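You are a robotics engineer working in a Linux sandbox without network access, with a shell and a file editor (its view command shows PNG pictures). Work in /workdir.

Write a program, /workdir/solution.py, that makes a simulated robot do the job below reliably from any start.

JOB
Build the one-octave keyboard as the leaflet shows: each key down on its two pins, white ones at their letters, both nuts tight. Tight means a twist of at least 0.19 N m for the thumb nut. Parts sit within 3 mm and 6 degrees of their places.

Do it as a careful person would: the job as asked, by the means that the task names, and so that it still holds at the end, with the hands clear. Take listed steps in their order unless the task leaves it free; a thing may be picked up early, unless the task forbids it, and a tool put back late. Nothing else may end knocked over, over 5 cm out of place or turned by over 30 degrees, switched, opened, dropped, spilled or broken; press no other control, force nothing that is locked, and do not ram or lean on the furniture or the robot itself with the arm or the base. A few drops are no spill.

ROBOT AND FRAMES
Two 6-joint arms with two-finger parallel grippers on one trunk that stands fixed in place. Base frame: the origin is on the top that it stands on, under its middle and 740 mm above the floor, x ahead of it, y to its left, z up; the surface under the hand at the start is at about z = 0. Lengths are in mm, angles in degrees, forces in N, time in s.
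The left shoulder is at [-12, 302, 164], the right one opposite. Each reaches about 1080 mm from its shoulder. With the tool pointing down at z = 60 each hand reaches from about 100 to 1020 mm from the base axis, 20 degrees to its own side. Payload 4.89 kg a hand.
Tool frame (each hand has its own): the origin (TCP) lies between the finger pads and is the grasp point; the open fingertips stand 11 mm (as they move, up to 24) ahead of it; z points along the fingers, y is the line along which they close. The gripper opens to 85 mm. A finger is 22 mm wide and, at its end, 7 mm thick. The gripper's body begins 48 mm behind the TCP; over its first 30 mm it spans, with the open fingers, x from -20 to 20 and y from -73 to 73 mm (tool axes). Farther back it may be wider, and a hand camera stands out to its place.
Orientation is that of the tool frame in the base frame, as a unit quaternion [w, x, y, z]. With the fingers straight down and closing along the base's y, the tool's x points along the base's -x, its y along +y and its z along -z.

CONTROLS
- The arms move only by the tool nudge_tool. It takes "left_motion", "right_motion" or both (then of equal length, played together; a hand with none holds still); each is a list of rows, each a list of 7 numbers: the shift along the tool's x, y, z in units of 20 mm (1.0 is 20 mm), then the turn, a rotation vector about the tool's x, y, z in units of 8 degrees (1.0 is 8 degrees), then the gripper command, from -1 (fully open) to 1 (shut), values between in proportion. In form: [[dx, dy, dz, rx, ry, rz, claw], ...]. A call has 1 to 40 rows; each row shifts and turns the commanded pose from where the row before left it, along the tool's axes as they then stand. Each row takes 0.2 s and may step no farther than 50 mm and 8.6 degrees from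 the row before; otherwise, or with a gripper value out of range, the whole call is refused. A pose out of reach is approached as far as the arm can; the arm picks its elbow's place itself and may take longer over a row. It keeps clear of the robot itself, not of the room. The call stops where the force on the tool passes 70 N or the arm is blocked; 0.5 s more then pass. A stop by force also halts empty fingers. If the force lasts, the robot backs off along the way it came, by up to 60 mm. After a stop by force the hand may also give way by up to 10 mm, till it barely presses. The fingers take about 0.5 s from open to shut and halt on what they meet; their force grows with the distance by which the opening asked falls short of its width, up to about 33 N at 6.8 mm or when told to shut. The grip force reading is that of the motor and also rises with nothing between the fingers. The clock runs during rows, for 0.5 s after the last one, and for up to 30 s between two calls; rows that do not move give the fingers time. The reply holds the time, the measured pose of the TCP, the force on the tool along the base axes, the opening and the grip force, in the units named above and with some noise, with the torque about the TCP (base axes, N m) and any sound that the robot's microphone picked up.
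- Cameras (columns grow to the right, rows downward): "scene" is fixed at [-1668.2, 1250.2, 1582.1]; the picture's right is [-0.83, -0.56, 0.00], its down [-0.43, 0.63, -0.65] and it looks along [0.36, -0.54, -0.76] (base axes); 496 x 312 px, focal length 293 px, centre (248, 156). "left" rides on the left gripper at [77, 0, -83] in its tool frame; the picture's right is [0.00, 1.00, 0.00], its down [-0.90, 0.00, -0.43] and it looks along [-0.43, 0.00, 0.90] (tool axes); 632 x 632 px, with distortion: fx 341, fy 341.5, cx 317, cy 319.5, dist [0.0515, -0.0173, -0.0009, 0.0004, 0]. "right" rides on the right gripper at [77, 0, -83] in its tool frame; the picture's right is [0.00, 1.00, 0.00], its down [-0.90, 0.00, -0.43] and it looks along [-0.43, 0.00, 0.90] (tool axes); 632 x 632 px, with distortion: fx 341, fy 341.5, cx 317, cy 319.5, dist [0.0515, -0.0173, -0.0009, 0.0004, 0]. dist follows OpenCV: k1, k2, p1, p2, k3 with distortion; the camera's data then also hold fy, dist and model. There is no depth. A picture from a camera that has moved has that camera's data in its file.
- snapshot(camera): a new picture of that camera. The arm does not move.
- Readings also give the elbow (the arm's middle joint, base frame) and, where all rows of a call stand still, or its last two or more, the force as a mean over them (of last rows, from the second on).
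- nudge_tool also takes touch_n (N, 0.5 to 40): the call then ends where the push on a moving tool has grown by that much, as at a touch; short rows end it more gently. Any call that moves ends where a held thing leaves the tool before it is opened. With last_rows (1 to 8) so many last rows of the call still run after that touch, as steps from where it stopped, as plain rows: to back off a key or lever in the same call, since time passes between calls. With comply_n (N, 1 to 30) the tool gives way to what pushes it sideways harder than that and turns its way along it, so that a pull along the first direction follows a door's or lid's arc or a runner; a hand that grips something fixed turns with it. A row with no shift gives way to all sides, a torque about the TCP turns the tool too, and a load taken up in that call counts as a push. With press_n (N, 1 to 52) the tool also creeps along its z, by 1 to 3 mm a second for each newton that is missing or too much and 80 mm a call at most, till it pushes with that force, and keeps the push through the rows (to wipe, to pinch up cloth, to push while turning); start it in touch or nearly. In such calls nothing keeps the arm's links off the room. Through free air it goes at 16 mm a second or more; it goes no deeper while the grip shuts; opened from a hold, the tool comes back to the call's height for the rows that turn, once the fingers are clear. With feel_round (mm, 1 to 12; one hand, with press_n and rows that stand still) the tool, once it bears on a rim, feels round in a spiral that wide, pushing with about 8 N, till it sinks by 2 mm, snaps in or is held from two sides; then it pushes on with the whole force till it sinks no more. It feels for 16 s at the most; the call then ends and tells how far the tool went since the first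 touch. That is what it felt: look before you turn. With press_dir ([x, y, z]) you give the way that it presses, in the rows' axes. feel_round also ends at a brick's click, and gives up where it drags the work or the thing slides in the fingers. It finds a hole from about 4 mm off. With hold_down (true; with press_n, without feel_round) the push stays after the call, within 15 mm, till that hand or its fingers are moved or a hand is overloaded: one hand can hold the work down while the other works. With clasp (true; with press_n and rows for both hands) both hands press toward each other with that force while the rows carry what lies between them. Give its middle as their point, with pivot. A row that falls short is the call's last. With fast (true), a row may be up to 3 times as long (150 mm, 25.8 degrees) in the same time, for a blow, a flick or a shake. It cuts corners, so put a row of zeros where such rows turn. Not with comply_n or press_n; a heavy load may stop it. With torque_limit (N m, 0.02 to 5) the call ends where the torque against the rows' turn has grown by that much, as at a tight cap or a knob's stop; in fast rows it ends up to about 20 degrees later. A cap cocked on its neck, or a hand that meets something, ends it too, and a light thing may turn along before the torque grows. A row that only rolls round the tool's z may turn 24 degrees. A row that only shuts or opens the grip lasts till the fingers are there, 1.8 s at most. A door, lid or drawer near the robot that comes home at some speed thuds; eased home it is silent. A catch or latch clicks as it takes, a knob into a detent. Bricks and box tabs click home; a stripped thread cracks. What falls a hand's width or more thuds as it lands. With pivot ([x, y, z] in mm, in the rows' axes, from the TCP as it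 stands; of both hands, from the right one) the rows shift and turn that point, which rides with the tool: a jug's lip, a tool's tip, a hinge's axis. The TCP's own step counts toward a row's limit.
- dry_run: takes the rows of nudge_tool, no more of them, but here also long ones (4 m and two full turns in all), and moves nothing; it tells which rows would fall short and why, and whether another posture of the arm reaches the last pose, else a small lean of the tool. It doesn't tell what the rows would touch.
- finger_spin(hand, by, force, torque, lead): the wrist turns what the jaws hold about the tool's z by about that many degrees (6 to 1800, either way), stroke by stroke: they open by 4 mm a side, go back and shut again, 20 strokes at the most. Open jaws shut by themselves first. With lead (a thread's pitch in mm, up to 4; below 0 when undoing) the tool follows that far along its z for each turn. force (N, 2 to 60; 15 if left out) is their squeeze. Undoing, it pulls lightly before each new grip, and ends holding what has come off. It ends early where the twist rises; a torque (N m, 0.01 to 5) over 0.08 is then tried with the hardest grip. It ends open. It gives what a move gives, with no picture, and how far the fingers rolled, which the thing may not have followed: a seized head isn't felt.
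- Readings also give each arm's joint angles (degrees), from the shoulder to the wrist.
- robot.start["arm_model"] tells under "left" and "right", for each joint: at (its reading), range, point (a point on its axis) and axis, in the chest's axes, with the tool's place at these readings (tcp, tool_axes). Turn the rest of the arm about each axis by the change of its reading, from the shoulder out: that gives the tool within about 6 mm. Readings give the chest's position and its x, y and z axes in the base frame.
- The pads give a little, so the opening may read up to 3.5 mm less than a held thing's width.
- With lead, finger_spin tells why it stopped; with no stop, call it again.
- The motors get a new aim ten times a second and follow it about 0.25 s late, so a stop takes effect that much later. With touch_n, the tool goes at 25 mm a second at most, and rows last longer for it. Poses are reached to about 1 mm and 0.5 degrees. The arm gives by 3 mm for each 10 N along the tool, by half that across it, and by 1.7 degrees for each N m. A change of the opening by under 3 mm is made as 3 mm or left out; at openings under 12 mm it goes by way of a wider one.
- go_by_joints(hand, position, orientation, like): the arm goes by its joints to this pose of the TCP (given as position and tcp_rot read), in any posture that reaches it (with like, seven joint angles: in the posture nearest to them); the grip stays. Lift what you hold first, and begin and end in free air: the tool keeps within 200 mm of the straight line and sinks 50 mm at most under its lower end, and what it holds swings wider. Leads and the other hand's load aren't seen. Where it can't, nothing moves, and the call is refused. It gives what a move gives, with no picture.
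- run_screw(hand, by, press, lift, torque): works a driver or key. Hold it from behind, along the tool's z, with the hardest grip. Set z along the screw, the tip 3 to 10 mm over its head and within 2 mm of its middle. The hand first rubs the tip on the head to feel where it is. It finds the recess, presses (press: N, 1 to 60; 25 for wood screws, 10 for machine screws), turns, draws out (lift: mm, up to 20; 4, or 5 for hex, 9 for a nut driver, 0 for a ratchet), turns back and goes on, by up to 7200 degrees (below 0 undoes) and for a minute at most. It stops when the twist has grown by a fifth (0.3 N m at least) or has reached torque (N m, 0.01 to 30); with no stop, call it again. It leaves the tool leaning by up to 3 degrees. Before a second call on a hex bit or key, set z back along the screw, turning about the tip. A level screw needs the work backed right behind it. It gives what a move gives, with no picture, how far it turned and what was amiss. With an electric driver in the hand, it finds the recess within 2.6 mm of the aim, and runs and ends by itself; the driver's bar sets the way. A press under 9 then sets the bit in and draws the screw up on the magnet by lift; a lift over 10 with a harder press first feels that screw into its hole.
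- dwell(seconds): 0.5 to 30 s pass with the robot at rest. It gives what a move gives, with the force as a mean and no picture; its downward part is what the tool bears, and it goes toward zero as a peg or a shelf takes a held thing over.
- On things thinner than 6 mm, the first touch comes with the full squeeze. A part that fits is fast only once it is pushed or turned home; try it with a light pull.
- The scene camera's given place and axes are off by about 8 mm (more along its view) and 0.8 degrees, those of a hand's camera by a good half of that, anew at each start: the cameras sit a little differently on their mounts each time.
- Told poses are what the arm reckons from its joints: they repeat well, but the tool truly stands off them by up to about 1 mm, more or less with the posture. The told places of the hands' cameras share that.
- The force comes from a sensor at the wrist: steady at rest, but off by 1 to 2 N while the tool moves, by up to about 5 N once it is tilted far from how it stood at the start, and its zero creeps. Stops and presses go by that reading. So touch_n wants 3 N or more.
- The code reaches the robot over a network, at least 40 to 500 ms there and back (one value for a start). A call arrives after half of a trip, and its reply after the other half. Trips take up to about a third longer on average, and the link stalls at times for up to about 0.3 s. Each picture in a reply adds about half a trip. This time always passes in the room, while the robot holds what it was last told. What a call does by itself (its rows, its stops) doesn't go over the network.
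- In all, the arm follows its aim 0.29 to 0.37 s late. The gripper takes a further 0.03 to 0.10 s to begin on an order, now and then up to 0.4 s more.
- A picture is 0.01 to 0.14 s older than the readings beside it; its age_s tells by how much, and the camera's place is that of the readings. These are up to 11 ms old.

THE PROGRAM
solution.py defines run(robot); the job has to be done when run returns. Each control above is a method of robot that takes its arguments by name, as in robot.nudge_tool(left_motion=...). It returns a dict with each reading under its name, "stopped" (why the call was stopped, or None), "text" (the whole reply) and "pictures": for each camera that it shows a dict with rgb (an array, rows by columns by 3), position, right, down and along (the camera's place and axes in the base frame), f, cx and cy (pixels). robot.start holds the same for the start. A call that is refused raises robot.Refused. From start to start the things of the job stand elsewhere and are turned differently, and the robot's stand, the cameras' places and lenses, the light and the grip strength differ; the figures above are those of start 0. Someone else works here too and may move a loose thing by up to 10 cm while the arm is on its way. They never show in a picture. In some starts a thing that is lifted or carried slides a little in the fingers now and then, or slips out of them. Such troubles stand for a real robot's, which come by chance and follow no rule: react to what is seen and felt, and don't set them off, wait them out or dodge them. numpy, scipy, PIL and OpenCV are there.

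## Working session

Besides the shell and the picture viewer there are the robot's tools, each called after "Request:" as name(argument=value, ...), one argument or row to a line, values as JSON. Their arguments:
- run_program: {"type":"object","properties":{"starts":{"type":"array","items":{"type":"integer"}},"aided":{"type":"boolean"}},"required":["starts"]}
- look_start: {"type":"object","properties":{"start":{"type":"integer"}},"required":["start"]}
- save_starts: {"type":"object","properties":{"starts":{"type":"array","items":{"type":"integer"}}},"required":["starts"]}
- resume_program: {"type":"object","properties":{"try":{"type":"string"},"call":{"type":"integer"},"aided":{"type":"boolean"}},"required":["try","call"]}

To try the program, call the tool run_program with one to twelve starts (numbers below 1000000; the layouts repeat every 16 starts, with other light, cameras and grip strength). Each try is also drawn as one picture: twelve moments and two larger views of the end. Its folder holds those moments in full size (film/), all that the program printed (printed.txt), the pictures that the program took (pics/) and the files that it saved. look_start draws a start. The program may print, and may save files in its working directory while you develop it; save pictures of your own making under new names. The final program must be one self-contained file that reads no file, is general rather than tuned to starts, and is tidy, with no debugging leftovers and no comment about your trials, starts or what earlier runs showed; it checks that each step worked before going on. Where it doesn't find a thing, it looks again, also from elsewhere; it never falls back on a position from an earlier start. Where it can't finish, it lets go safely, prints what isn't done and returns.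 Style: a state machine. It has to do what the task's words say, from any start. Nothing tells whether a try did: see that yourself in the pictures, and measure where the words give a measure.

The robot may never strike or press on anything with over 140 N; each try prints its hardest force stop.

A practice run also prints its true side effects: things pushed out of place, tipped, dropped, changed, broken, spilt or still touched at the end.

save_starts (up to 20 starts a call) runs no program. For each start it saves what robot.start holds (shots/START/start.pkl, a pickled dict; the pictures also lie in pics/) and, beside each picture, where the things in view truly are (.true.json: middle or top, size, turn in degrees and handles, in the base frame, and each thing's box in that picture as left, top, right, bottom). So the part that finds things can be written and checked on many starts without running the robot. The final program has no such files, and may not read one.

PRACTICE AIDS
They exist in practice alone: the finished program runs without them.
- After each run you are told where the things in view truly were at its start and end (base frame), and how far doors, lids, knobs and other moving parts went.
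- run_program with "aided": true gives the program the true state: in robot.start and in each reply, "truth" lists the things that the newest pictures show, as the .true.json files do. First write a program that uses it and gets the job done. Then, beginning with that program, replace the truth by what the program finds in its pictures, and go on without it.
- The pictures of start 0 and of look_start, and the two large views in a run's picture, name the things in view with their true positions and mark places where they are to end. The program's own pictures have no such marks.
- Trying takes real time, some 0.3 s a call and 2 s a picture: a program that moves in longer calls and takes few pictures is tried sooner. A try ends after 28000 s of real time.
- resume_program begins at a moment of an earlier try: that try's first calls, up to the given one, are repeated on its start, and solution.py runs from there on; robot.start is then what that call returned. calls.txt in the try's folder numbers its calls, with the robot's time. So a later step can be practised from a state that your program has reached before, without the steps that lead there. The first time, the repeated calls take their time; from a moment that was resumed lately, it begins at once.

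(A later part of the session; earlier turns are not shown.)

```bash
cd /workdir && cat src/d_arm.py
```

```text
# ---------------------------------------------------------------- arms

CARRY_Z = 105.0      # hands and loads travel with their lowest point this high, over the studs and nuts
LOOK_OPENING = 30.0
HAND_BODY = np.array([(x, y, z) for x, wide, z in ((100, 30, -62), (100, 30, -115), (-68, 30, -62), (-68, 30, -115),
                                                   (0, 63, -110)) for y in (-wide, wide)])


class Trouble(Exception):
    """A step did not work as meant."""


@lru_cache(maxsize=None)
def hand_points(opening):
    slices = finger_slices(opening)
    finger = np.vstack([a + (b - a) * t for a, b in zip(slices, slices[1:]) for t in (0, 0.33, 0.67)] + [slices[-1]])
    tip = np.vstack([slices[0], (slices[0, ::2] + slices[0, 1::2]) / 2])
    finger = np.vstack([finger, finger[finger[:, 0] > 0] * (0, 1, 1), tip, tip * (0.5, 1, 1), tip[-1:] * (0, 1, 1)])
    return np.vstack([finger, finger * (1, -1, 1), HAND_BODY])


def raised(place, by):
    return pose(z=by) @ place


class Arm:
    def __init__(self, rig, name):
        self.rig, self.name = rig, name
        self.side = 1 if name == "left" else -1
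        self.base = np.add(rig.readings["arm_model"][name]["point"][0], rig.readings["chest position"])
        self.mount = np.eye(4)
        self.opening = min(self.width, 85.0)
        self.aim = self.tool     # the commanded pose, as far as it is known
        self.load = None     # the held thing, with its pose in the tool frame

    @property
    def tool(self):
        w, x, y, z = self.rig.readings[self.name + "_tcp_rot"]
        result = pose(*self.rig.readings[self.name + "_position"])
        result[:3, :3] = Rotation.from_quat([x, y, z, w]).as_matrix()
        return result

    @property
    def width(self):
        return self.rig.readings[self.name + "_gripper_width"]

    def posture(self, tool):
        """The links as balls (x, y, z, radius) and the wrist's turn for a tool pose; None if out of reach."""
        wrist = apply(tool, (0, 0, -242))
        out = (wrist - self.base)[:2]
        if norm(out) < 160:
            return None
        heading = np.arctan2(out[1], out[0]) + self.side * np.arcsin(134 / norm(out))
        radial, up = np.array([np.cos(heading), np.sin(heading), 0]), np.array([0, 0, 1.0])
        inward = self.side * np.array([radial[1], -radial[0], 0])
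        ahead = self.side * np.cross(inward, tool[:3, 2])
        ahead /= norm(ahead)
        forearm_end = wrist - 100 * ahead - 127 * inward
        reach = np.array([radial, up]) @ (forearm_end - self.base)
        span = norm(reach)
        if not 150 < span < 800:
            return None
        rise = np.arctan2(reach[1], reach[0]) + np.arccos((425 ** 2 + span ** 2 - 392 ** 2) / (2 * 425 * span))
        elbow = self.base + 425 * (np.cos(rise) * radial + np.sin(rise) * up)
        shoulder = self.base + 138 * inward
        links = [(self.base - 130 * up, self.base, 75, 3), (self.base, shoulder, 62, 3),
                 (shoulder, elbow + 138 * inward, 58, 7), (elbow + 7 * inward, elbow, 88, 1),
                 (elbow, forearm_end, 50, 6), (forearm_end, forearm_end, 69, 1), (forearm_end, wrist, 45, 3),
                 (wrist, apply(tool, (0, 0, -110)), 50, 3)]
        balls = np.array([(*(a + (b - a) * i / max(count - 1, 1)), radius) for a, b, radius, count in links
                          for i in range(count)])
        roll = np.degrees(np.arctan2(np.cross(ahead, tool[:3, 0]) @ tool[:3, 2], -ahead @ tool[:3, 0]))
        return balls, np.degrees(heading), roll

    def points(self, tool, load=None):
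        """Points on the hand and its load."""
        local = hand_points(round(load.shape.width if load else self.opening))
        return apply(tool, np.vstack([local, apply(load.pose, load.shape.hull)]) if load else local)

    def lifted(self, tool, load=None):
        """This pose, raised as far as needed for travel."""
        return raised(tool, max(0.0, CARRY_Z - self.points(tool, load)[:, 2].min()))

    @property
    def claw(self):
        return float(np.clip(1 - self.opening / 42.5, -1, 1))

    def row(self, here, there):
        return [*map(float, to_step(inv(here) @ there) / (20, 20, 20, 8, 8, 8)), self.claw]

    def rows(self, path, step):
        """Rows of nudge_tool through the poses of a path; None in it stands for a short halt."""
        rows, here = [], self.aim
        for goal in path:
            if goal is None:
                rows += [self.row(here, here)] * 2
                continue
            whole = to_step(inv(here) @ goal)
            count = int(max(norm(whole[:3]) / step, norm(whole[3:]) / 8.4)) + 1
            poses = [here @ from_step(whole * i / count) for i in range(count + 1)]
            rows += [self.row(*pair) for pair in zip(poses, poses[1:])]
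            here = goal
        return rows

    def nudge(self, rows, **options):
        return self.rig.call("nudge_tool", **{self.name + "_motion": rows}, **options)["stopped"]

    def move(self, *path, step=None, **options):
        """Follows a path. Returns False if a touch that was asked for ended it."""
        rows = self.rows(path, step or (36.0 if self.load else 48.0))
        for first in range(0, len(rows), 40):
            stopped = self.nudge(rows[first:first + 40], **options)
            if stopped or (self.load and not self.holds()):
                log("stopped:", stopped)
                self.aim = self.tool
                if "touch_n" in options and self.holds() == bool(self.load):
                    return False
                raise Trouble(f"the {self.name} arm was stopped or has lost its load")
        goal = [goal for goal in path if goal is not None][-1]
        miss = to_step(inv(goal) @ self.tool)
        short = norm(miss[:3]) > 6 or norm(miss[3:]) > 3
        self.aim = goal @ from_step(miss * (1 if short else 0.5))
        if short:
            raise Trouble(f"the {self.name} arm fell short")
        return True

    def rub(self, shifts, force, **options):
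        """Presses along the tool while it makes these shifts across it."""
        stopped = self.nudge([[x / 20, y / 20, 0, 0, 0, 0, self.claw] for x, y in shifts], press_n=force, **options)
        log("rub", stopped, self.tool[:3, 3], self.rig.readings["text"][-200:] if options else "")
        self.aim = self.tool

    def back_off(self, distance):
        self.move(self.aim @ pose(z=-distance), step=20)

    def settle(self, goal):
        """Comes down onto a pose as closely as the joints allow."""
        for _ in range(3):
            self.move(raised(goal, 5), goal)
            miss = to_step(inv(goal) @ self.tool)
            log("  miss", miss)
            if norm(miss[:2]) < 0.55 and norm(miss[3:]) < 0.3:
                return

    def set_opening(self, opening):
        self.opening = opening
        self.nudge([self.row(self.aim, self.aim)])

    def holds(self):
        return self.load is not None and -4 < self.width - self.load.shape.width < 3

    def grasp(self, shape, grip):
        self.set_opening(0)
        self.load = Thing(shape, inv(grip))
        log("width", self.width)
        if not self.holds():
            self.let_go()
            raise Trouble("the fingers did not close on the part")

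    def let_go(self):
        load, self.load = self.load, None
        self.set_opening(load.shape.opening)

    @property
    def carried(self):
        return Thing(self.load.shape, self.tool @ self.load.pose, aloft=True)

    def can_follow(self, path):
        """Asks the robot whether it reaches all of a path."""
        poses = [goal for goal in path if goal is not None]
        poses = [self.aim] + poses[::-1][::1 + len(poses) // 40][::-1]
        try:
            reply = self.rig.robot.dry_run(**{self.name + "_motion": [self.row(*pair) for pair in zip(poses, poses[1:])]})
        except self.rig.robot.Refused:
            return False
        if "short" in reply["text"]: log("dry", len(poses), reply["text"][:300])
        return "short" not in reply["text"]

    def look(self):
        picture = self.rig.robot.snapshot(camera=self.name)["pictures"][self.name]
        return View(picture, self.tool, self.width, self.mount)


class Rig:
    """The robot with its newest readings, and what keeps its arms clear of the room."""

    MAST = np.array([(-60, 0, z, 65) for z in range(0, 800, 80)] + [(0, 0, 20, 55)], float)

    def __init__(self, robot):
        self.robot, self.readings = robot, robot.start
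        self.arms = [Arm(self, "right"), Arm(self, "left")]
        # How far the table is known to reach to each side; a wall may stand just beyond.
        self.edge = {arm.side: max(abs(arm.base[1]) + 160, *(arm.side * balls[:, 1] + balls[:, 3] + 10))
                     for arm in self.arms for balls in [arm.posture(arm.tool)[0][6:]]}

    def call(self, control, **arguments):
        self.readings = getattr(self.robot, control)(**arguments)
        return self.readings

    def other(self, arm):
        return self.arms[arm is self.arms[0]]

    @staticmethod
    def parking(arm):
        return pose(arm.base[0] + 355, arm.base[1] + 6 * arm.side, 500) @ DOWN

    def gaps(self, arm, tool, load=None, idle=None):
        """Two clearances of a tool pose: from walls and the arm's limits, and from the robot and the leaflet."""
        posture = arm.posture(tool)
        if posture is None:
            return -100.0, -100.0
        balls, _, roll = posture
        points = arm.points(tool, load)
        body = np.vstack([balls[6:], np.c_[points, np.zeros(len(points))]])
        walls = min((edge + 16 - side * body[:, 1] - body[:, 3]).min() for side, edge in self.edge.items())
        other = self.other(arm)
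        near = np.vstack([self.MAST, balls[:10], other.posture(self.parking(other) if idle is None else idle)[0]])
        robot = (norm(points[:, None] - near[:, :3], axis=2) - near[:, 3]).min()
        leaflet = np.maximum(0.79 * (500 + 0.78 * points[:, 2] - points[:, 0]), points[:, 2] - 270).min()
        return min(walls, 3 * (174 - abs(roll)), leaflet + 50), min(robot, leaflet)

    def strain(self, arm, tool, load=None, idle=None):
        """Zero for a pose that is well clear, over 1000 for one that must not be taken."""
        hard, soft = self.gaps(arm, tool, load, idle)
        return 1000 * max(0, 6 - hard) + max(0, 25 - hard) + 0.05 * max(0, 20 - soft) ** 2

    def route(self, arm, start, goal, load=None, idle=None):
        """The easiest way between two poses at travel height, and its strain."""
        postures = [arm.posture(end) for end in (start, goal)]
        if None in postures:
            return [goal], np.inf
        yaw = yaw_of(start)
        turn = sum(postures[1][1:]) - sum(postures[0][1:])
        turn += wrap(yaw_of(goal) - yaw - turn)
        lean, last_lean = (pose(yaw=-yaw_of(end)) @ pose(*-end[:3, 3]) @ end for end in (start, goal))
        tilt = to_step(inv(lean) @ last_lean)

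        def through(*corners):
            path, strain = [], 0.0
            for a, b in zip(corners, corners[1:]):
                count = int(max(norm(b[:3] - a[:3]) / 45, abs(b[3] - a[3]) * (abs(turn) + norm(tilt)) / 8)) + 1
                for x, y, z, share in np.linspace(a, b, count + 1)[1:]:
                    path.append(pose(x, y, z, yaw + share * turn) @ lean @ from_step(share * tilt))
                    strain += self.strain(arm, path[-1], load, idle) + 1
                    if strain > best[1]:
                        return best
                path.append(None)
            return path[:-1], strain

        first, last = np.r_[start[:3, 3], 0], np.r_[goal[:3, 3], 1]
        best = None, np.inf
        best = through(first, last)
        if best[1] > len(best[0]) + 10:
            for x, y, (a, b) in itertools.product((340, 410, 270, 480), np.linspace(first[1], last[1], 3),
                                                  ((0, 1), (0, 0), (1, 1), (0.5, 0.5))):
                via = x, y, (first[2] + last[2]) / 2
                best = through(first, np.r_[via, a], *([np.r_[via, b]] if a != b else []), last)
        return best

    def way(self, arm, here, goal, load=None, idle=None):
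        """The path of an arm between two poses: up to travel height, across, and down."""
        start, over = (arm.lifted(end, load) for end in (here, goal))
        path, strain = self.route(arm, start, over, load, idle)
        if strain > 1000 + 3 * self.strain(arm, start, load, idle):
            raise Trouble(f"the {arm.name} arm has no free way")
        up = [start, None] if apart(start, here) > 3 else []
        return up + path + ([None, goal] if apart(over, goal) > 0.1 else [])

    def park(self, arm):
        spot = self.parking(arm)
        if apart(arm.tool, spot) > 10:
            here = arm.lifted(arm.tool, arm.load)
            high = raised(here, max(0.0, 330 - here[2, 3])) if here[0, 3] > 480 else here
            if apart(high, arm.tool) > 3:
                arm.move(high)
            arm.move(*self.way(arm, arm.aim, spot, arm.load, self.other(arm).tool))

    def travel(self, arm, goal):
        self.park(self.other(arm))
        arm.move(*self.way(arm, arm.aim, goal, arm.load))

    def look_around(self, x, y, z, offsets=((0, 0),), arms=None):
        """Pictures from some offsets round this place, or round the nearest one that a hand comes to with ease."""
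        best, least = None, np.inf
        shifts = sorted(itertools.product(range(-100, 101, 25), range(-250, 251, 25)), key=norm)
        for (dx, dy), arm in itertools.product(shifts, arms or self.arms):
            tools = [pose(x + dx + ahead, y + dy + left, z) @ DOWN for ahead, left in offsets]
            cost = 0.5 * np.hypot(dx, dy) + 0.05 * norm((x, y, z) - arm.base) + 0.04 * apart(arm.tool, tools[0])
            if cost < least:
                cost += max(self.strain(arm, tool) for tool in tools)
            if cost < least:
                best, least = (arm, tools), cost
        arm, tools = best
        arm.opening, views = LOOK_OPENING, []
        for tool in tools:
            self.travel(arm, tool)
            views.append(arm.look())
        return views
```

```bash
cd /workdir && sed -n 1,330p src/e_job.py
```

```text
# ---------------------------------------------------------------- seats and grips

class Seat:
    """A place on the frame and the shape of the part that goes there. Its guides' tips are at height entry."""

    def __init__(self, name, kind, place, entry):
        self.name, self.kind, self.shape, self.pose, self.entry = name, kind, SHAPES[kind], place, entry
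        self.filled = self.down = self.tight = False
        self.high_spot = None     # where to press on a part that is not down
        self.tries = self.slides = self.misses = self.presses = self.spins = 0

    @property
    def done(self):
        return self.filled and self.down and (self.tight or self.kind != "nut")

    def takes(self, part, frame):
        """Whether a part is on this seat's guides."""
        off = inv(frame.pose @ self.pose) @ part.pose
        ends = apply(off, [(-60, 0, 0), (60, 0, 0)]) if self.kind != "nut" else np.zeros((1, 3))
        return (part.shape is self.shape and norm(off[:2, 3]) < 3 and off[2, 3] < 8 and off[2, 2] > 0.98
                and abs(ends[:, 1]).max() < 3.5 and (off[0, 0] > 0 or self.kind not in KEYS))


def leaflet_order():
    return ([Seat("the felt rail", "felt rail", pose(PEG_X, 0, BOARD_Z, 90), PEG_Z)]
            + [Seat(f"the key {note} sharp", "sharp", pose(0, y, KEY_Z), PIN_Z) for note, y in zip("CDFGA", SHARP_Y)]
            + [Seat(f"the key {note}", note, pose(0, TAIL_Y[note], KEY_Z), PIN_Z) for note in NOTES]
            + [Seat("the stop rail", "stop rail", pose(STUD_X, 0, POST_Z, 90), STUD_Z)]
            + [Seat(f"the {name} nut", "nut", pose(STUD_X, side * STUD_Y, RAIL_Z), STUD_Z)
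               for name, side in (("left", 1), ("right", -1))])


def grips(shape, for_seat):
    """Ways to hold a part, as tool poses in its frame, each with a cost."""
    heights, turns = {3: 0}, {0: 0, 180: 0}     # of the fingertips over the part's underside
    if shape.kind == "nut":
        spots, turns = {0: 0}, {turn: 0 for turn in range(-150, 181, 30)}
        heights = heights if for_seat else {3: 0, 8: 30}
    elif not for_seat:
        spots = {x: 0.2 * abs(x - 25 * (shape.kind in KEYS)) for x in range(-72, int(shape.high[0]) - 12, 12)}
        heights = {3: 0, shape.height - 8: 15, shape.height - 5: 50}
    elif shape.kind in KEYS:
        spots, turns = {62: 0, 78: 10, 40: 12, 22: 20, 95: 30}, {0: 0, 180: 30}
        heights = {7: 0} if shape.kind in NOTES else heights
    else:
        spots = {12: 0, -12: 0, 40: 15, -40: 15, 70: 40, -70: 40}
    for x, height, turn, tilt in itertools.product(spots, heights, turns, (0, 12, -12, 24, -24)):
        if for_seat and shape.kind.endswith("rail") and (x > 0) != (turn == 180):     # the camera is to see a hole
            continue
        corner = 11 * abs(np.sin(np.radians(tilt))) * (height < 6)
        grip = pose(x, 0, height + corner, turn, tilt) @ pose(z=fingertip(shape.width)) @ DOWN
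        if finger_gap(grip, shape.opening, [Thing(shape, np.eye(4))]) > 2:
            yield spots[x] + heights[height] + turns[turn] + 3 * abs(tilt), grip


def finger_gap(tool, opening, things):
    points = apply(tool, hand_points(opening))
    return min([thing.gaps(points).min() for thing in things if norm(thing.middle - tool[:3, 3]) < 330] + [50])


def room_round(part, things):
    points = apply(part.pose, part.shape.hull)
    return min([thing.gaps(points).min() for thing in things if norm(thing.middle - part.middle) < 400] + [50])


def let_go_pose(kind, place, grip):
    """Where a part is when it is let go. A white key leans nose down, with the fingers over its neighbours."""
    if kind not in NOTES:
        return place
    place = place @ pose(pitch=-2.5)
    lowest = apply(place @ grip, hand_points(12))[:, 2].min()
    return raised(place, max(0.0, KEY_Z + 17.5 - lowest))


def cheapest(options, count=1):
    """Of options that begin with their cost, those that cost least and can be taken, without it."""
    return [option[1:] for option in sorted(options, key=lambda option: option[0])[:count] if option[0] < 1000]


# ---------------------------------------------------------------- the job

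STEREO = ((0, -70), (0, 70), (85, 0))
PECKS = ((0, 0), (0, 0), (1.1, 0), (-1.1, 0), (0, 1.1), (0, -1.1))     # offsets for a part that misses its guides


class Job:
    """The state machine. Each state is a method that returns the next one."""

    def __init__(self, robot):
        self.rig = Rig(robot)
        self.seats = leaflet_order()
        self.frame = None     # with the parts that are on it
        self.frame_moved = False
        self.loose = []     # the parts whose places are known
        self.lost = []     # the parts that have to be found again, where they last were
        self.span = None     # between these two y the parts were laid out
        self.snags = []     # places where a grasp has failed
        self.seat = self.arm = self.part = self.grip = self.goal = None

    # -- what is known of the room

    def around(self, part):
        return [self.frame] + [other for other in self.loose if other is not part]

    def fill(self, seat, filled=True):
        seat.filled, seat.down, seat.tight = filled, False, False
        self.frame = Thing(assembly([seat for seat in self.seats if seat.filled]), self.frame.pose)

    def follow_frame(self, views, before=()):
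        """Keeps the frame's pose up to date, as this camera sees it."""
        frame = Thing(self.frame.shape, self.frame.pose)
        quality, share = fit(views, frame, [*before, *self.loose], NUDGED, (8, 5, 3, 2))
        log("frame", quality, share, to_step(inv(self.frame.pose) @ frame.pose)[[0, 1, 5]])
        self.frame_moved = quality < 0.5
        if self.frame_moved:
            raise Trouble("the frame is not where it was")
        self.frame = frame

    def has(self, kind):
        return any(part.kind == kind for part in self.loose)

    def scan(self, x, y):
        """Brings the list of loose parts, and the table's known extent, up to date with one picture."""
        view, = self.rig.look_around(x, y, 320)
        fixed = [self.frame] + [part for part in self.loose if part.astray]
        seen = find_parts(view, fixed)
        for old in (part for part in self.loose if not part.astray):
            same = [new for new in seen if overlap(new, old)]
            quality, share = support([view], old, fixed)
            if not same and (share < 0.6 or quality > 0.45):
                seen.append(old)
            elif same and same[0].kind == "key" and apart(same[0].pose, old.pose) < 15 and old.kind in KEYS:
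                same[0].shape = old.shape
        self.loose = seen + fixed[1:]
        for side, known in self.rig.edge.items():
            self.rig.edge[side] = table_edge(view, side, known, [self.frame])
        log("scan", x, y, [*map(int, self.rig.edge.values())], " ".join("%s(%d,%d)" % (p.kind, *p.middle[:2]) for p in self.loose))

    def seek(self, kind, x, y):
        """Looks from three sides for a part, however it may lie near this place."""
        views = self.rig.look_around(x, y, 230, STEREO)
        log("seek", kind, x, y); save_seek(self, kind, views)
        if np.hypot(*(self.frame.middle[:2] - (x, y))) < 200:
            self.follow_frame(views)
        for other in list(self.loose):
            if support(views, other, self.around(other))[1] > 0.6:
                if fit(views, other, self.around(other), reaches=(5, 3, 2))[0] < 0.55:
                    self.loose.remove(other)
                    self.lost.append(other)
        part = find_stray(views, kind, self.around(None), [self.frame.pose @ self.seat.pose])
        log("found", part and (part.shape.roll, part.middle, to_step(part.pose)[3:]))
        if part and not self.seat.filled and self.seat.takes(part, self.frame):
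            self.fill(self.seat)
        elif part:
            self.loose.append(part)
        return part is not None

    def calibrate(self, arm):
        """Finds the true mount of an arm's camera from four views of the frame."""
        centre = apply(self.frame.pose, (-15, 0, 0))
        out = centre[:2] - arm.base[:2]
        x, y = arm.base[:2] + out * min(1.0, 800 / norm(out))
        views = []
        for dx, dy, z, yaw in ((-20, 0, 160, 0), (-10, -20, 160, 70), (75, 0, 130, 0), (-10, 20, 160, -70)):
            tools = [pose(x + dx, y + dy, z, yaw * share) @ DOWN for share in (1, 0.7, 0.4)]
            arm.opening = 60
            self.rig.travel(arm, min(tools, key=lambda tool: self.rig.strain(arm, tool)))
            views.append(arm.look())
        quality, _ = fit(views, self.frame, reaches=(22, 15, 10, 6, 4, 2.5, 2), calibrate=True)
        log("calibrated", arm.name, quality, to_step(arm.mount), self.frame.pose[:3, 3], yaw_of(self.frame.pose))
        if quality < 0.75:
            arm.mount[:] = np.eye(4)
            raise Trouble("the frame is not where it was seen")

    # -- planning

    def takes(self, part, for_seat):
        """Ways to take a part up: cost, arm and grip."""
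        others = self.around(part)
        for cost, grip in grips(part.shape, for_seat):
            tool = part.pose @ grip
            gap = min(finger_gap(tool, part.shape.opening, others),
                      4 * apply(tool, hand_points(part.shape.opening))[:, 2].min() - 4)
            cost += 8 * max(0, 5 - gap) + 100 * sum(apart(tool, snag) < 15 for snag in self.snags)
            for arm in self.rig.arms if gap > 0.5 else ():
                strain = max(self.rig.strain(arm, tool), self.rig.strain(arm, arm.lifted(tool)))
                yield cost + strain + 0.1 * norm(part.middle - arm.base), arm, grip

    def ways_to_seat(self, part):
        """Ways to take a part up and onto the seat: cost, arm, part, grip and the part's goal on the frame."""
        for cost, arm, grip in self.takes(part, True):
            turns = ([turn - yaw_of(grip) for turn in (0, 60, -60)] if part.kind == "nut"
                     else [0] if part.kind in KEYS else [0, 180])
            for goal in (self.seat.pose @ pose(yaw=turn) for turn in turns if cost < 1000):
                end = let_go_pose(part.kind, self.frame.pose @ goal, grip) @ grip
                if finger_gap(end, part.shape.opening, [Thing(SHAPES["frame"], self.frame.pose)]) > 2:
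                    turning = abs(wrap(yaw_of(end) - yaw_of(part.pose @ grip))) + abs(yaw_of(end))
                    yield (cost + self.rig.strain(arm, end) + 0.1 * norm(end[:3, 3] - arm.base) + 0.05 * turning,
                           arm, part, grip, goal)

    def feasible(self, arm, part, grip, goal):
        self.rig.park(self.rig.other(arm))
        arm.opening = part.shape.opening
        try:
            path = self.rig.way(arm, arm.aim, part.pose @ grip)
            if goal is not None:
                end = let_go_pose(part.kind, self.frame.pose @ goal, grip) @ grip
                path += self.rig.way(arm, part.pose @ grip, end, Thing(part.shape, inv(grip)))
        except Trouble:
            return False
        return arm.can_follow(path)

    def free_places(self, shape):
        """Places on the table, among those where the parts were laid out, with room for a part: cost and pose."""
        for dx, y, yaw in itertools.product((0, -30), np.arange(*self.span, 12.0), (0, 180)):
            place = pose(self.frame.middle[0] + dx, y, 0, yaw) @ pose(-shape.middle[0])
            room = room_round(Thing(shape, place), self.around(None))
            if room > 13:
                yield 3 * max(0, 35 - room) + 0.1 * yaw + 0.1 * abs(y) - 0.2 * dx, place

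    def meetings(self, giver, shape):
        """Ways for the other hand to take a part over so that it then lies as shape does: cost, tool poses, grip."""
        taker, load = self.rig.other(giver), giver.load
        grip, change = inv(load.pose), load.shape.turn @ inv(shape.turn)
        holds = [(cost, hold) for cost, hold in grips(shape, False)
                 if hold[2, 2] < -0.999 and hold[2, 3] < 4 + fingertip(shape.width) and abs(hold[0, 3] - grip[0, 3]) > 55]
        holds = [hold for hold, in cheapest(holds, 2)]
        for (place,), yaw in itertools.product(cheapest(self.free_places(shape), 24)[::4], range(0, 360, 20)):
            middle = apply(place, shape.middle)
            part = pose(*middle[:2], CARRY_Z + 25, yaw, 0, wrap(shape.roll - load.shape.roll) / 2) @ pose(*-load.shape.middle)
            for hold in holds if giver.side * part[1, 2] > 0.5 else ():
                giving, taking = part @ grip, part @ change @ hold
                yield (self.rig.strain(giver, giving, load) + self.rig.strain(taker, taking) + 0.1 * abs(middle[1])
                       + 50 * abs(part[0, 2]) + 0.05 * (abs(yaw_of(giving)) + abs(yaw_of(taking))), giving, taking, hold)

    # -- states

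    def survey(self):
        """Finds the frame, calibrates the cameras on it and finds the parts beside it."""
        right, left = self.rig.arms
        best = 0.0
        for x, y in ((330, -280), (330, -100), (330, -460), (330, 100), (230, -200), (450, -200)):
            frame, quality = find_frame(*self.rig.look_around(x, y, 320, arms=None if y > 0 else [right]))
            log("frame", quality, frame and frame.pose[:3, 3])
            if quality > best:
                self.frame, best = frame, quality
            if best > 0.75:
                break
        if best < 0.55:
            raise Trouble("the frame was not found")
        y = self.frame.pose[1, 3]
        for arm, offsets in ((right, (-180, -360)), (left, (200, 380))):
            self.calibrate(arm)
            for dy in offsets:
                self.scan(310, y + dy)
        laid_out = [thing.middle[1] for thing in self.around(None) if thing.kind != "nut"]
        self.span = min(laid_out), max(laid_out)
        return self.choose

    def choose(self):
        """Decides what comes next."""
        if self.span is None:
            return self.survey
        if self.frame_moved:
            return self.find_frame_again
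        seat = self.seat = next((seat for seat in self.seats if not seat.done), None)
        if seat is None:
            return None
        log("=====", seat.name, self.rig.readings["time"]); save_state(self)
        seat.tries += 1
        if seat.tries > 30:
            return None
        if self.lost:
            return self.locate
        if seat.filled:
            return self.tighten if seat.kind == "nut" and not seat.tight else self.inspect
        return self.plan if self.has(seat.kind) else self.search

    def find_frame_again(self):
        views = self.rig.look_around(*self.frame.middle[:2], 320, ((20, -60), (20, 60)))
        self.frame = find_near(views, self.frame)
        self.follow_frame(views)
        return self.choose

    def locate(self):
        """Finds a part that has fallen or has been moved."""
        part = self.lost[0]
        for dx, dy in ((0, 0), (0, -140), (0, 140), (-130, 0), (110, 0))[:dev_seeks()]:
            if self.seek(part.kind, part.middle[0] + dx, part.middle[1] + dy):
                break
        self.lost.remove(part)
        return self.choose

    def search(self):
        """Looks all over the table for a part that has not been seen."""
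        kind, y = self.seat.kind, self.frame.pose[1, 3]
        spots = [(x, y + dy) for x in (330, 200) for dy in (0, -200, 200, -400, 400)] + [(450, y + 300), (450, y - 300)]
        if kind in KEYS:
            first = [apply(part.pose, (-70, 0, 0))[:2] for part in self.loose if part.kind == "key"]
        else:
            first = [(200, -150), (200, 100), (130, -250), (130, 200)]
        for spot in first + spots:
            self.scan(*spot)
            if self.has(kind):
                return self.choose
        self.loose = [part for part in self.loose if part.kind != "key"]
        if not any(self.seek(kind, *spot) for spot in first + spots):
            self.seat.tries += 15
        return self.choose

    def plan(self):
        """Chooses a hand and a grip. A part that lies astray is first laid upright on the table."""
        strays = sorted((part for part in self.loose if part.astray), key=lambda part: -part.middle[2])
        parts = strays[:1] or [part for part in self.loose if part.kind == self.seat.kind]
        direct = (way for part in parts if not part.astray for way in self.ways_to_seat(part))
        detours = ((cost, arm, part, grip, None) for part in parts for cost, arm, grip in self.takes(part, False))
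        for ways in (direct, detours):
            for way in cheapest(ways, 16):
                if self.feasible(*way):
                    self.arm, self.part, self.grip, self.goal = way
                    log("plan", self.arm.name, self.part.kind, self.part.middle, to_step(self.grip @ DOWN), self.goal is None)
                    return self.pick
        self.part = parts[0]
        return self.drag

    def drag(self):
        """Draws a part, with the shut fingers on its top, away from what keeps them off its sides."""
        part, options = self.part, []
        others, shape = self.around(part), part.shape
```

```bash
cd /workdir && sed -n 330,600p src/e_job.py; cat dev/hook.py dev/build.sh dev/x_data.py
```

```text
        others, shape = self.around(part), part.shape
        room = room_round(part, others)
        for x, angle in itertools.product([0] if part.kind == "nut" else range(-60, 101, 20), range(0, 360, 45)):
            way = pose(yaw=angle)[:3, 0]
            if min(room_round(Thing(shape, part.pose @ pose(*way * far)), others) for far in (8, 25)) < min(room, 3) - 1.5:
                continue
            top = max(box[5] for box in shape.boxes if box[0] - 11 < x < box[1] + 11)
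            for turn in (0, 180):
                tool = part.pose @ pose(x, 3 * way[1], top + 2 + fingertip(0), turn) @ DOWN
                gain = finger_gap(part.pose @ pose(*way * 25) @ pose(x, 0, 3 + fingertip(shape.width)) @ DOWN, shape.opening, others)
                options += [(self.rig.strain(arm, tool) - 10 * min(gain, 12) + 0.2 * abs(x) + 0.1 * norm(part.middle - arm.base)
                             + 100 * sum(apart(tool, snag) < 15 for snag in self.snags), arm, tool, part.pose[:3, :3] @ way)
                            for arm in self.rig.arms if finger_gap(tool, 0, others) > 1]
        self.loose.remove(part)
        self.lost.append(part)
        for arm, tool, way in cheapest(options):
            log("drag", arm.name, tool[:3, 3], way)
            self.snags.append(tool)
            self.press_at(arm, tool, [(way @ tool[:3, :3])[:2] * 4] * 7, 6)
        return self.choose

    def press_at(self, arm, tool, shifts, force):
        arm.opening = 0
        self.rig.travel(arm, tool @ pose(z=-12))
        arm.move(tool @ pose(z=2), step=4, touch_n=4)
        arm.rub(shifts, force)
        arm.back_off(25)

    def pick(self):
        arm, part, grip = self.arm, self.part, self.grip
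        self.rig.travel(arm, part.pose @ grip @ pose(z=-38))
        before = part.pose
        self.loose.remove(part)
        self.lost.append(part)
        quality, share = fit([arm.look()], part, self.around(part), reaches=(6, 4, 2.5) if part.astray else (14, 8, 4, 2.5))
        log("pre-grasp", quality, share, to_step(inv(before) @ part.pose)[[0, 1, 5]])
        if quality < (0.5 if part.astray else 0.65) or apart(part.pose, before) > 10:
            self.snags += [before @ grip] * int(part.astray)
            raise Trouble("the part is not where it was seen")
        tool = part.pose @ grip
        self.snags.append(tool)
        try:
            if not arm.move(tool @ pose(z=-24), tool, step=6, touch_n=6):
                raise Trouble("the fingers met something")
            arm.grasp(part.shape, grip)
        except Trouble:
            arm.back_off(30)
            raise
        self.snags.pop()
        self.lost.remove(part)
        if part.pose[2, 3] > 5 and not arm.move(raised(arm.aim, 30), step=5, touch_n=15):     # it may be wedged
            arm.let_go()
            self.lost.append(part)
            self.snags.append(tool)
            arm.back_off(30)
            raise Trouble("the part is stuck")
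        arm.move(arm.lifted(arm.aim, arm.load))
        return self.carry if self.goal is not None else self.hand_over if part.shape.roll else self.put_down

    def hand_over(self):
        """Passes a part that has rolled over to the other hand, which takes it a quarter turn nearer to upright."""
        giver, taker = self.arm, self.rig.other(self.arm)
        roll = giver.load.shape.roll
        shapes = [rolled(giver.load.kind, new) for new in dev_rolls((90, 270) if roll == 180 else (0,))]
        taker.opening = round(shapes[0].width + 24)
        for giving, taking, hold, shape in cheapest(((*way, shape) for shape in shapes for way in self.meetings(giver, shape)), 10):
            giver_path = self.rig.way(giver, giver.aim, giving, giver.load)
            taker_path = self.rig.way(taker, taker.aim, taking @ pose(z=-90), idle=giving)
            if giver.can_follow(giver_path) and taker.can_follow(taker_path + [taking]):
                break
        else:
            raise Trouble("the hands cannot meet")
        log("meeting", giving[:3, 3], yaw_of(giving), yaw_of(taking), hold[0, 3])
        giver.move(*giver_path)
        taker.move(*taker_path, taking @ pose(z=-35))
        try:
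            dev_look(taker)
            if not taker.move(taking, step=6, touch_n=8):
                raise Trouble("the fingers met something")
            taker.grasp(shape, hold)
            log("forces", self.rig.readings["left_force"], self.rig.readings["right_force"])
            giver.let_go()
            self.arm = taker
        finally:
            self.rig.other(self.arm).back_off(100)
        return self.put_down

    def put_down(self):
        """Lays the held part on the table: back where it was, or else where there is room."""
        arm = self.arm
        shape, grip = arm.load.shape, inv(arm.load.pose)
        places = [*self.free_places(shape), *([] if self.goal is None else [(-50, self.part.pose)])]
        options = ((cost + self.rig.strain(arm, place @ grip, arm.load) + 0.1 * norm(place[:3, 3] - arm.base), place)
                   for cost, place in places)
        for place, in cheapest(options, 8):
            tool = raised(place, -shape.low[2]) @ grip
            if arm.can_follow(self.rig.way(arm, arm.aim, tool, arm.load)):
                self.rig.travel(arm, raised(tool, 30))
                arm.move(raised(tool, 16), tool, step=4, touch_n=5)
                arm.let_go()
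                self.loose.append(Thing(shape, place))
                log("put down", shape.kind, shape.roll, self.loose[-1].middle, arm.tool[2, 3] - tool[2, 3])
                arm.back_off(30)
                return self.choose
        raise Trouble("there is no room to put the part down")

    def carry(self):
        """Brings the part over its seat, and sees how it sits in the fingers and where the frame is."""
        arm, seat = self.arm, self.seat
        end = let_go_pose(seat.kind, self.frame.pose @ self.goal, self.grip)
        self.rig.travel(arm, arm.lifted(end @ self.grip, arm.load))
        dev_drop(self)
        view, held = arm.look(), arm.carried
        quality, _ = fit([view], held, freedom=NUT_IN_HAND if seat.kind == "nut" else IN_HAND, reaches=(10, 5, 3))
        slide = to_step(self.grip @ inv(view.tool) @ held.pose)
        log("in hand", quality, slide[[0, 1, 2, 5]], arm.width)
        if quality < 0.55 or norm(slide[:3]) > 3.5 or (seat.slides < 3 and not is_steady(view, held, 3.5)):
            seat.slides += 1
            raise Trouble("the part has slid in the fingers")
        arm.load.pose = inv(view.tool) @ held.pose
        self.follow_frame([view], [held])
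        return self.insert

    def insert(self):
        """Lowers the part onto its guides."""
        arm, seat = self.arm, self.seat
        grip = inv(arm.load.pose)
        end = let_go_pose(seat.kind, self.frame.pose @ self.goal, grip) @ pose(*PECKS[seat.misses % len(PECKS)])
        if seat.kind in NOTES:     # its nose goes in a little to the right, clear of the key before it
            shy = end @ pose(yaw=0.5 + dev_bias(seat))
            arm.settle(raised(shy, 29) @ grip)
            if arm.move(raised(shy, 18) @ grip, step=4, touch_n=8):
                arm.move(raised(end, 16) @ grip, end @ grip, step=4, touch_n=8)
        else:
            arm.settle(raised(end, seat.entry + 5 - end[2, 3]) @ grip)
            arm.move(end @ grip, step=4, touch_n=8)
        if seat.kind == "nut" and arm.carried.pose[2, 3] > STUD_Z - 2.5:
            arm.rub([(0, 0)] * 2, 8, feel_round=3)
        view, held = arm.look(), arm.carried
        off = to_step(inv(end) @ held.pose)
        quality, _ = fit([view], held, freedom=IN_HAND, reaches=(5, 3))
        log("down", off, quality, self.rig.readings[arm.name + "_force"], self.rig.readings[arm.name + "_ft_torque"])
        if off[2] > (STUD_Z - 2.5 - RAIL_Z if seat.kind == "nut" else 6) or not is_steady(view, held, 6):
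            seat.misses += 1
            arm.move(raised(arm.aim, 30), step=8)
            if seat.misses % 3:
                return self.carry
            raise Trouble("the part does not go onto its guides")
        self.fill(seat)
        if seat.kind == "nut":
            arm.load = None
            return self.spin
        arm.let_go()
        arm.back_off(25)
        return self.inspect

    def inspect(self):
        """Looks at the keyboard from both sides and sees which parts are down on their seats."""
        views = self.rig.look_around(*apply(self.frame.pose, (15, 0, 0))[:2], 200, ((0, 80), (0, -80)))
        self.follow_frame(views)
        filled = [seat for seat in self.seats if seat.filled]
        for seat in filled:
            place = self.frame.pose @ seat.pose
            part, rest = Thing(seat.shape, place), Thing(assembly([s for s in filled if s is not seat]), self.frame.pose)
            quality, share = fit(views, part, [rest], SEATED, (7, 4, 2.5))
            spots = np.array([(x, seat.shape.middle[1] * (x < 0), 0) for x in PRESS_AT[seat.kind]])
            heights = apply(inv(place) @ part.pose, spots)[:, 2]
            if not seat.down or heights.max() > 1.5 or quality < 0.6: log("check", seat.name, quality, share, to_step(inv(place) @ part.pose), heights)
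            seat.high_spot = None
            if share < 0.25 and seat.down:
                continue
            if quality < 0.45 or not seat.takes(part, self.frame):
                self.fill(seat, False)
                self.lost.append(part)
                continue
            seat.down = heights.max() < 2.8 or seat.presses >= 4
            if not seat.down:
                seat.high_spot = spots[heights.argmax()] + (0, 0, heights.max())
        return self.press if not self.lost and any(seat.filled and not seat.down for seat in self.seats) else self.choose

    def press(self):
        """Presses a part down where it stands up, with a small rub that lets it find its guides."""
        seat = max((seat for seat in self.seats if seat.filled and not seat.down), key=lambda seat: -seat.high_spot[0])
        seat.presses += 1
        if seat.kind == "nut":
            seat.tight = False
            return self.choose
        x, y, height = seat.high_spot
        top = max(box[5] for box in seat.shape.boxes if box[0] < x < box[1])
        tools = [self.frame.pose @ seat.pose @ pose(x, y, height + top + fingertip(0), turn) @ DOWN for turn in (0, 180)]
        for arm, tool in cheapest((self.rig.strain(arm, tool) + 0.1 * apart(arm.tool, tool) + 0.1 * abs(yaw_of(tool)), arm, tool)
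                                  for arm in self.rig.arms for tool in tools):
            log("press", seat.name, seat.high_spot)
            self.press_at(arm, tool, [(0, -2.5), (0, 0), (0, 2.5), (0, 2), (0, 0), (2, -2), (-4, 0), (2, 0), (0, 0)], 4)
        return self.inspect

    def tighten(self):
        """Puts the open fingers round a nut that is on its stud."""
        seat = self.seat
        nut = Thing(seat.shape, self.frame.pose @ seat.pose)
        fit(self.rig.look_around(*nut.middle[:2], 200, STEREO[:2]), nut, freedom=SEATED, reaches=(7, 4, 2.5))
        for arm, grip in cheapest(self.takes(nut, True)):
            arm.opening = seat.shape.opening
            self.rig.travel(arm, raised(nut.pose @ grip, 20))
            if arm.move(nut.pose @ grip, step=4, touch_n=6):
                self.arm = arm
                return self.spin
        raise Trouble("the fingers cannot get round the nut")

    def spin(self):
        """Runs the nut down till the twist has risen."""
        arm, seat = self.arm, self.seat
        for _ in range(5):
            reply = self.rig.call("finger_spin", hand=arm.name, by=1800, force=15, torque=0.3, lead=1.0)
            log({k: v for k, v in reply.items() if not k.startswith(("left", "right", "chest", "text", "truth"))}, arm.tool[:3, 3], arm.width)
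            if reply["stopped"]:
                break
        seat.tight = "rose to the torque" in (reply["stopped"] or "")
        arm.opening, arm.aim = max(arm.width, seat.shape.opening), arm.tool
        arm.back_off(30)
        return self.inspect

    def recover(self):
        """Takes stock after a step that did not work."""
        for arm in self.rig.arms:
            if arm.load and not arm.holds():
                log("DROPPED at", arm.tool[:3, 3], arm.width)
                self.lost.append(arm.carried)
                arm.let_go()
        return self.put_down if self.arm and self.arm.load else self.choose

    def let_down(self):
        """Lowers the held part onto what is below it and lets go."""
        arm = self.arm
        try:
            arm.move(raised(arm.aim, -arm.points(arm.aim, arm.load)[:, 2].min()), step=5, touch_n=5)
        finally:
            self.lost.append(arm.carried)
            arm.let_go()
        arm.back_off(30)
        return self.choose

    def run(self):
        state, troubles = self.survey, 0     # troubles since a step last worked
        state = resumed(self) or state
        while state and troubles < 8:
            try:
                last, state = state, state()
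                troubles *= last in (self.recover, self.choose)
            except (Trouble, self.rig.robot.Refused) as trouble:
                log("TROUBLE", trouble)
                troubles += 1
                state = self.let_down if troubles > 2 and self.arm and self.arm.load else self.recover
        for arm in self.rig.arms:
            try:
                self.rig.park(arm)
            except Trouble as trouble:
                print("The hand is not parked:", trouble)
        left = [seat.name for seat in self.seats if not seat.done or seat.presses >= 4]
        print("Not done: " + ", ".join(left) if left else "The keyboard is built.")


def run(robot):
    Job(robot).run()


# ---- development hook
import pickle as _pickle, time as _time
np.set_printoptions(suppress=True, linewidth=200, precision=2)
_calls = []
_out = open("log.txt", "w")


def log(*a):
    print(len(_calls), *[round(float(x), 2) if isinstance(x, (float, np.floating)) else x for x in a], file=_out, flush=True)


_states = {}
_RESUME = None


def save_state(job):
    _states[len(_calls)] = dict(frame=job.frame.pose.tolist(), loose=[_dump(p) for p in job.loose], lost=[_dump(p) for p in job.lost], span=[float(v) for v in job.span], edge={k: float(v) for k, v in job.rig.edge.items()},
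                                mounts=[a.mount.tolist() for a in job.rig.arms], seats=[(s.filled, bool(s.down), s.tight) for s in job.seats], model=job.rig.robot.start["arm_model"])
    _pickle.dump(_states, open("states.pkl", "wb"))


_seeks = []


def _dump(t):
    return (t.kind, t.shape.roll, t.pose.tolist())


def save_seek(job, kind, views):
    _seeks.append(dict(call=len(_calls), kind=kind, frame=job.frame.pose.tolist(), filled=[s.filled for s in job.seats], seat=job.seats.index(job.seat), loose=[_dump(p) for p in job.loose]))
    _pickle.dump(_seeks, open("seeks.pkl", "wb"))


def dev_drop(job): pass
def dev_bias(seat): return 0
def dev_look(arm): pass
def dev_rolls(r): return r
def dev_seeks(): return 9


def resumed(job):
    s = _RESUME
    if s:
        job.loose, job.lost = ([Thing(rolled(k, r), np.array(p)) for k, r, p in s[n]] for n in ("loose", "lost")); job.rig.edge = s["edge"]; job.span = s["span"]
        for a, m in zip(job.rig.arms, s["mounts"]): a.mount[:] = m
        for seat, v in zip(job.seats, s["seats"]): seat.filled, seat.down, seat.tight = v
        job.frame = Thing(assembly([t for t in job.seats if t.filled]), np.array(s["frame"]))
        return job.choose


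class _Spy:
    def __init__(self, robot):
        self._r = robot; self.start = robot.start; self.Refused = robot.Refused
        if _RESUME: self.start = {"arm_model": _RESUME["model"], **robot.start}

    def __getattr__(self, name):
        def call(**kw):
            r = getattr(self._r, name)(**kw)
            _calls.append((name, kw, {k: ({c: {a: b for a, b in p.items() if a != "rgb"} for c, p in v.items()} if k == "pictures" else v) for k, v in r.items()}))
            return r
        return call


_run = run


def run(robot):
    t = _time.process_time()
    import os; log(os.getcwd())
    try:
        _run(_Spy(robot))
    except BaseException:
        import traceback; log(traceback.format_exc()); print("CRASH", traceback.format_exc()[-300:])
    finally:
        log("cpu", _time.process_time() - t)
        _pickle.dump(({k: v for k, v in robot.start.items() if k != "pictures"}, _calls), open("calls.pkl", "wb"))
cd /workdir; cat src/[a-e]_*.py dev/hook.py $1 > solution.py; python3 -m pyflakes solution.py 2>/dev/null | head


# ---- data run: drops on purpose, and forced hand-overs
_Z = [328.5, 337.9, 298.4, 350.0, 330.5, 318.3, 270.2, 284.1, 311.8, 297.6, 306.5, 329.1, 327.9, 287.9, 283.1, 285.5]
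_S = dict(n=None, force=None, skipped=set())
_init = Job.__init__
def _job_init(self, robot):
    _init(self, robot)
    n = _S["n"] = int(np.argmin(abs(np.array(_Z) - robot.start["left_position"][2]))); _S["rng"] = np.random.default_rng(n); log("start", n)
    _S["rolls"] = {11: {"the key C sharp": [270], "the key C": [90], "the felt rail": [90]}, 12: {"the key F": [90, 180], "the stop rail": [270], "the key D sharp": [90, 180]}}.get(n, {})
Job.__init__ = _job_init
def dev_seeks(): return 1
def dev_rolls(r):
    f, _S["force"] = _S["force"], None
    return r if f is None else (f,)
def dev_look(arm): arm.look()
def dev_bias(seat): return -1.4 * (_S["n"] in (4, 10) and seat.kind in ("D", "F") ) + 1.0 * (_S["n"] == 4 and seat.kind == "E")
_plan, _pick, _carry, _locate, _choose = Job.plan, Job.pick, Job.carry, Job.locate, Job.choose
def plan(self):
    nxt = _plan(self)
    if _S["rolls"].get(self.seat.name) and nxt == self.pick:
        self.goal = None; _S["force"] = _S["rolls"][self.seat.name].pop(0)
    return nxt
def pick(self):
    nxt = _pick(self)
    return self.hand_over if _S["force"] is not None else nxt
def carry(self):
    n, rng, arm, i = _S["n"], _S["rng"], self.arm, self.seats.index(self.seat)
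    if n in (1, 8, 13): drop, f = i > 0 and rng.random() < 0.7 or (i == 0 and n != 1), rng.choice([0, 0.15, 0.4, 0.7, 1.0], p=[.3, .25, .15, .15, .15])
    elif n in (4, 10): drop, f = i in (10, 12, 14, 15) or (i == 13 and n == 4), (1.0 if i in (10, 14) else 0.6)
    else: drop = False
    if not drop: return _carry(self)
    end = arm.lifted(self.frame.pose @ self.goal @ self.grip, arm.load)
    path = [p for p in self.rig.way(arm, arm.aim, end, arm.load) if p is not None]
    at = path[int(f * (len(path) - 1))] @ pose(roll=rng.uniform(-35, 35) * (f < 1 or rng.random() < .5))
    self.rig.travel(arm, arm.lifted(at, arm.load))
    log("INJECT", self.seat.name, f); part = arm.carried; arm.load = None; arm.set_opening(part.shape.width + 25); self.lost.append(part)
    return self.choose
def locate(self):
    kind = self.lost[0].kind
    nxt = _locate(self)
    if not self.has(kind):
        for seat in self.seats:
            if seat.kind == kind and not seat.filled and seat not in _S["skipped"]: _S["skipped"].add(seat); break
    elif kind == "sharp" and self.seat.kind == "sharp": _S["skipped"].add(self.seat)
    return nxt
Seat.done = property(lambda s: s in _S["skipped"] or s.tries > 8 or s.filled and s.down and (s.tight or s.kind != "nut"))
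def search(self):
    if self.seat.kind in KEYS: self.seat.tries += 9; return self.choose
    for spot in [(200, -150), (200, 100), (130, -250), (130, 200)]:
        self.scan(*spot)
        if self.has(self.seat.kind): return self.choose
    self.seat.tries += 9
    return self.choose
Job.plan, Job.pick, Job.carry, Job.locate, Job.search = plan, pick, carry, locate, search
```

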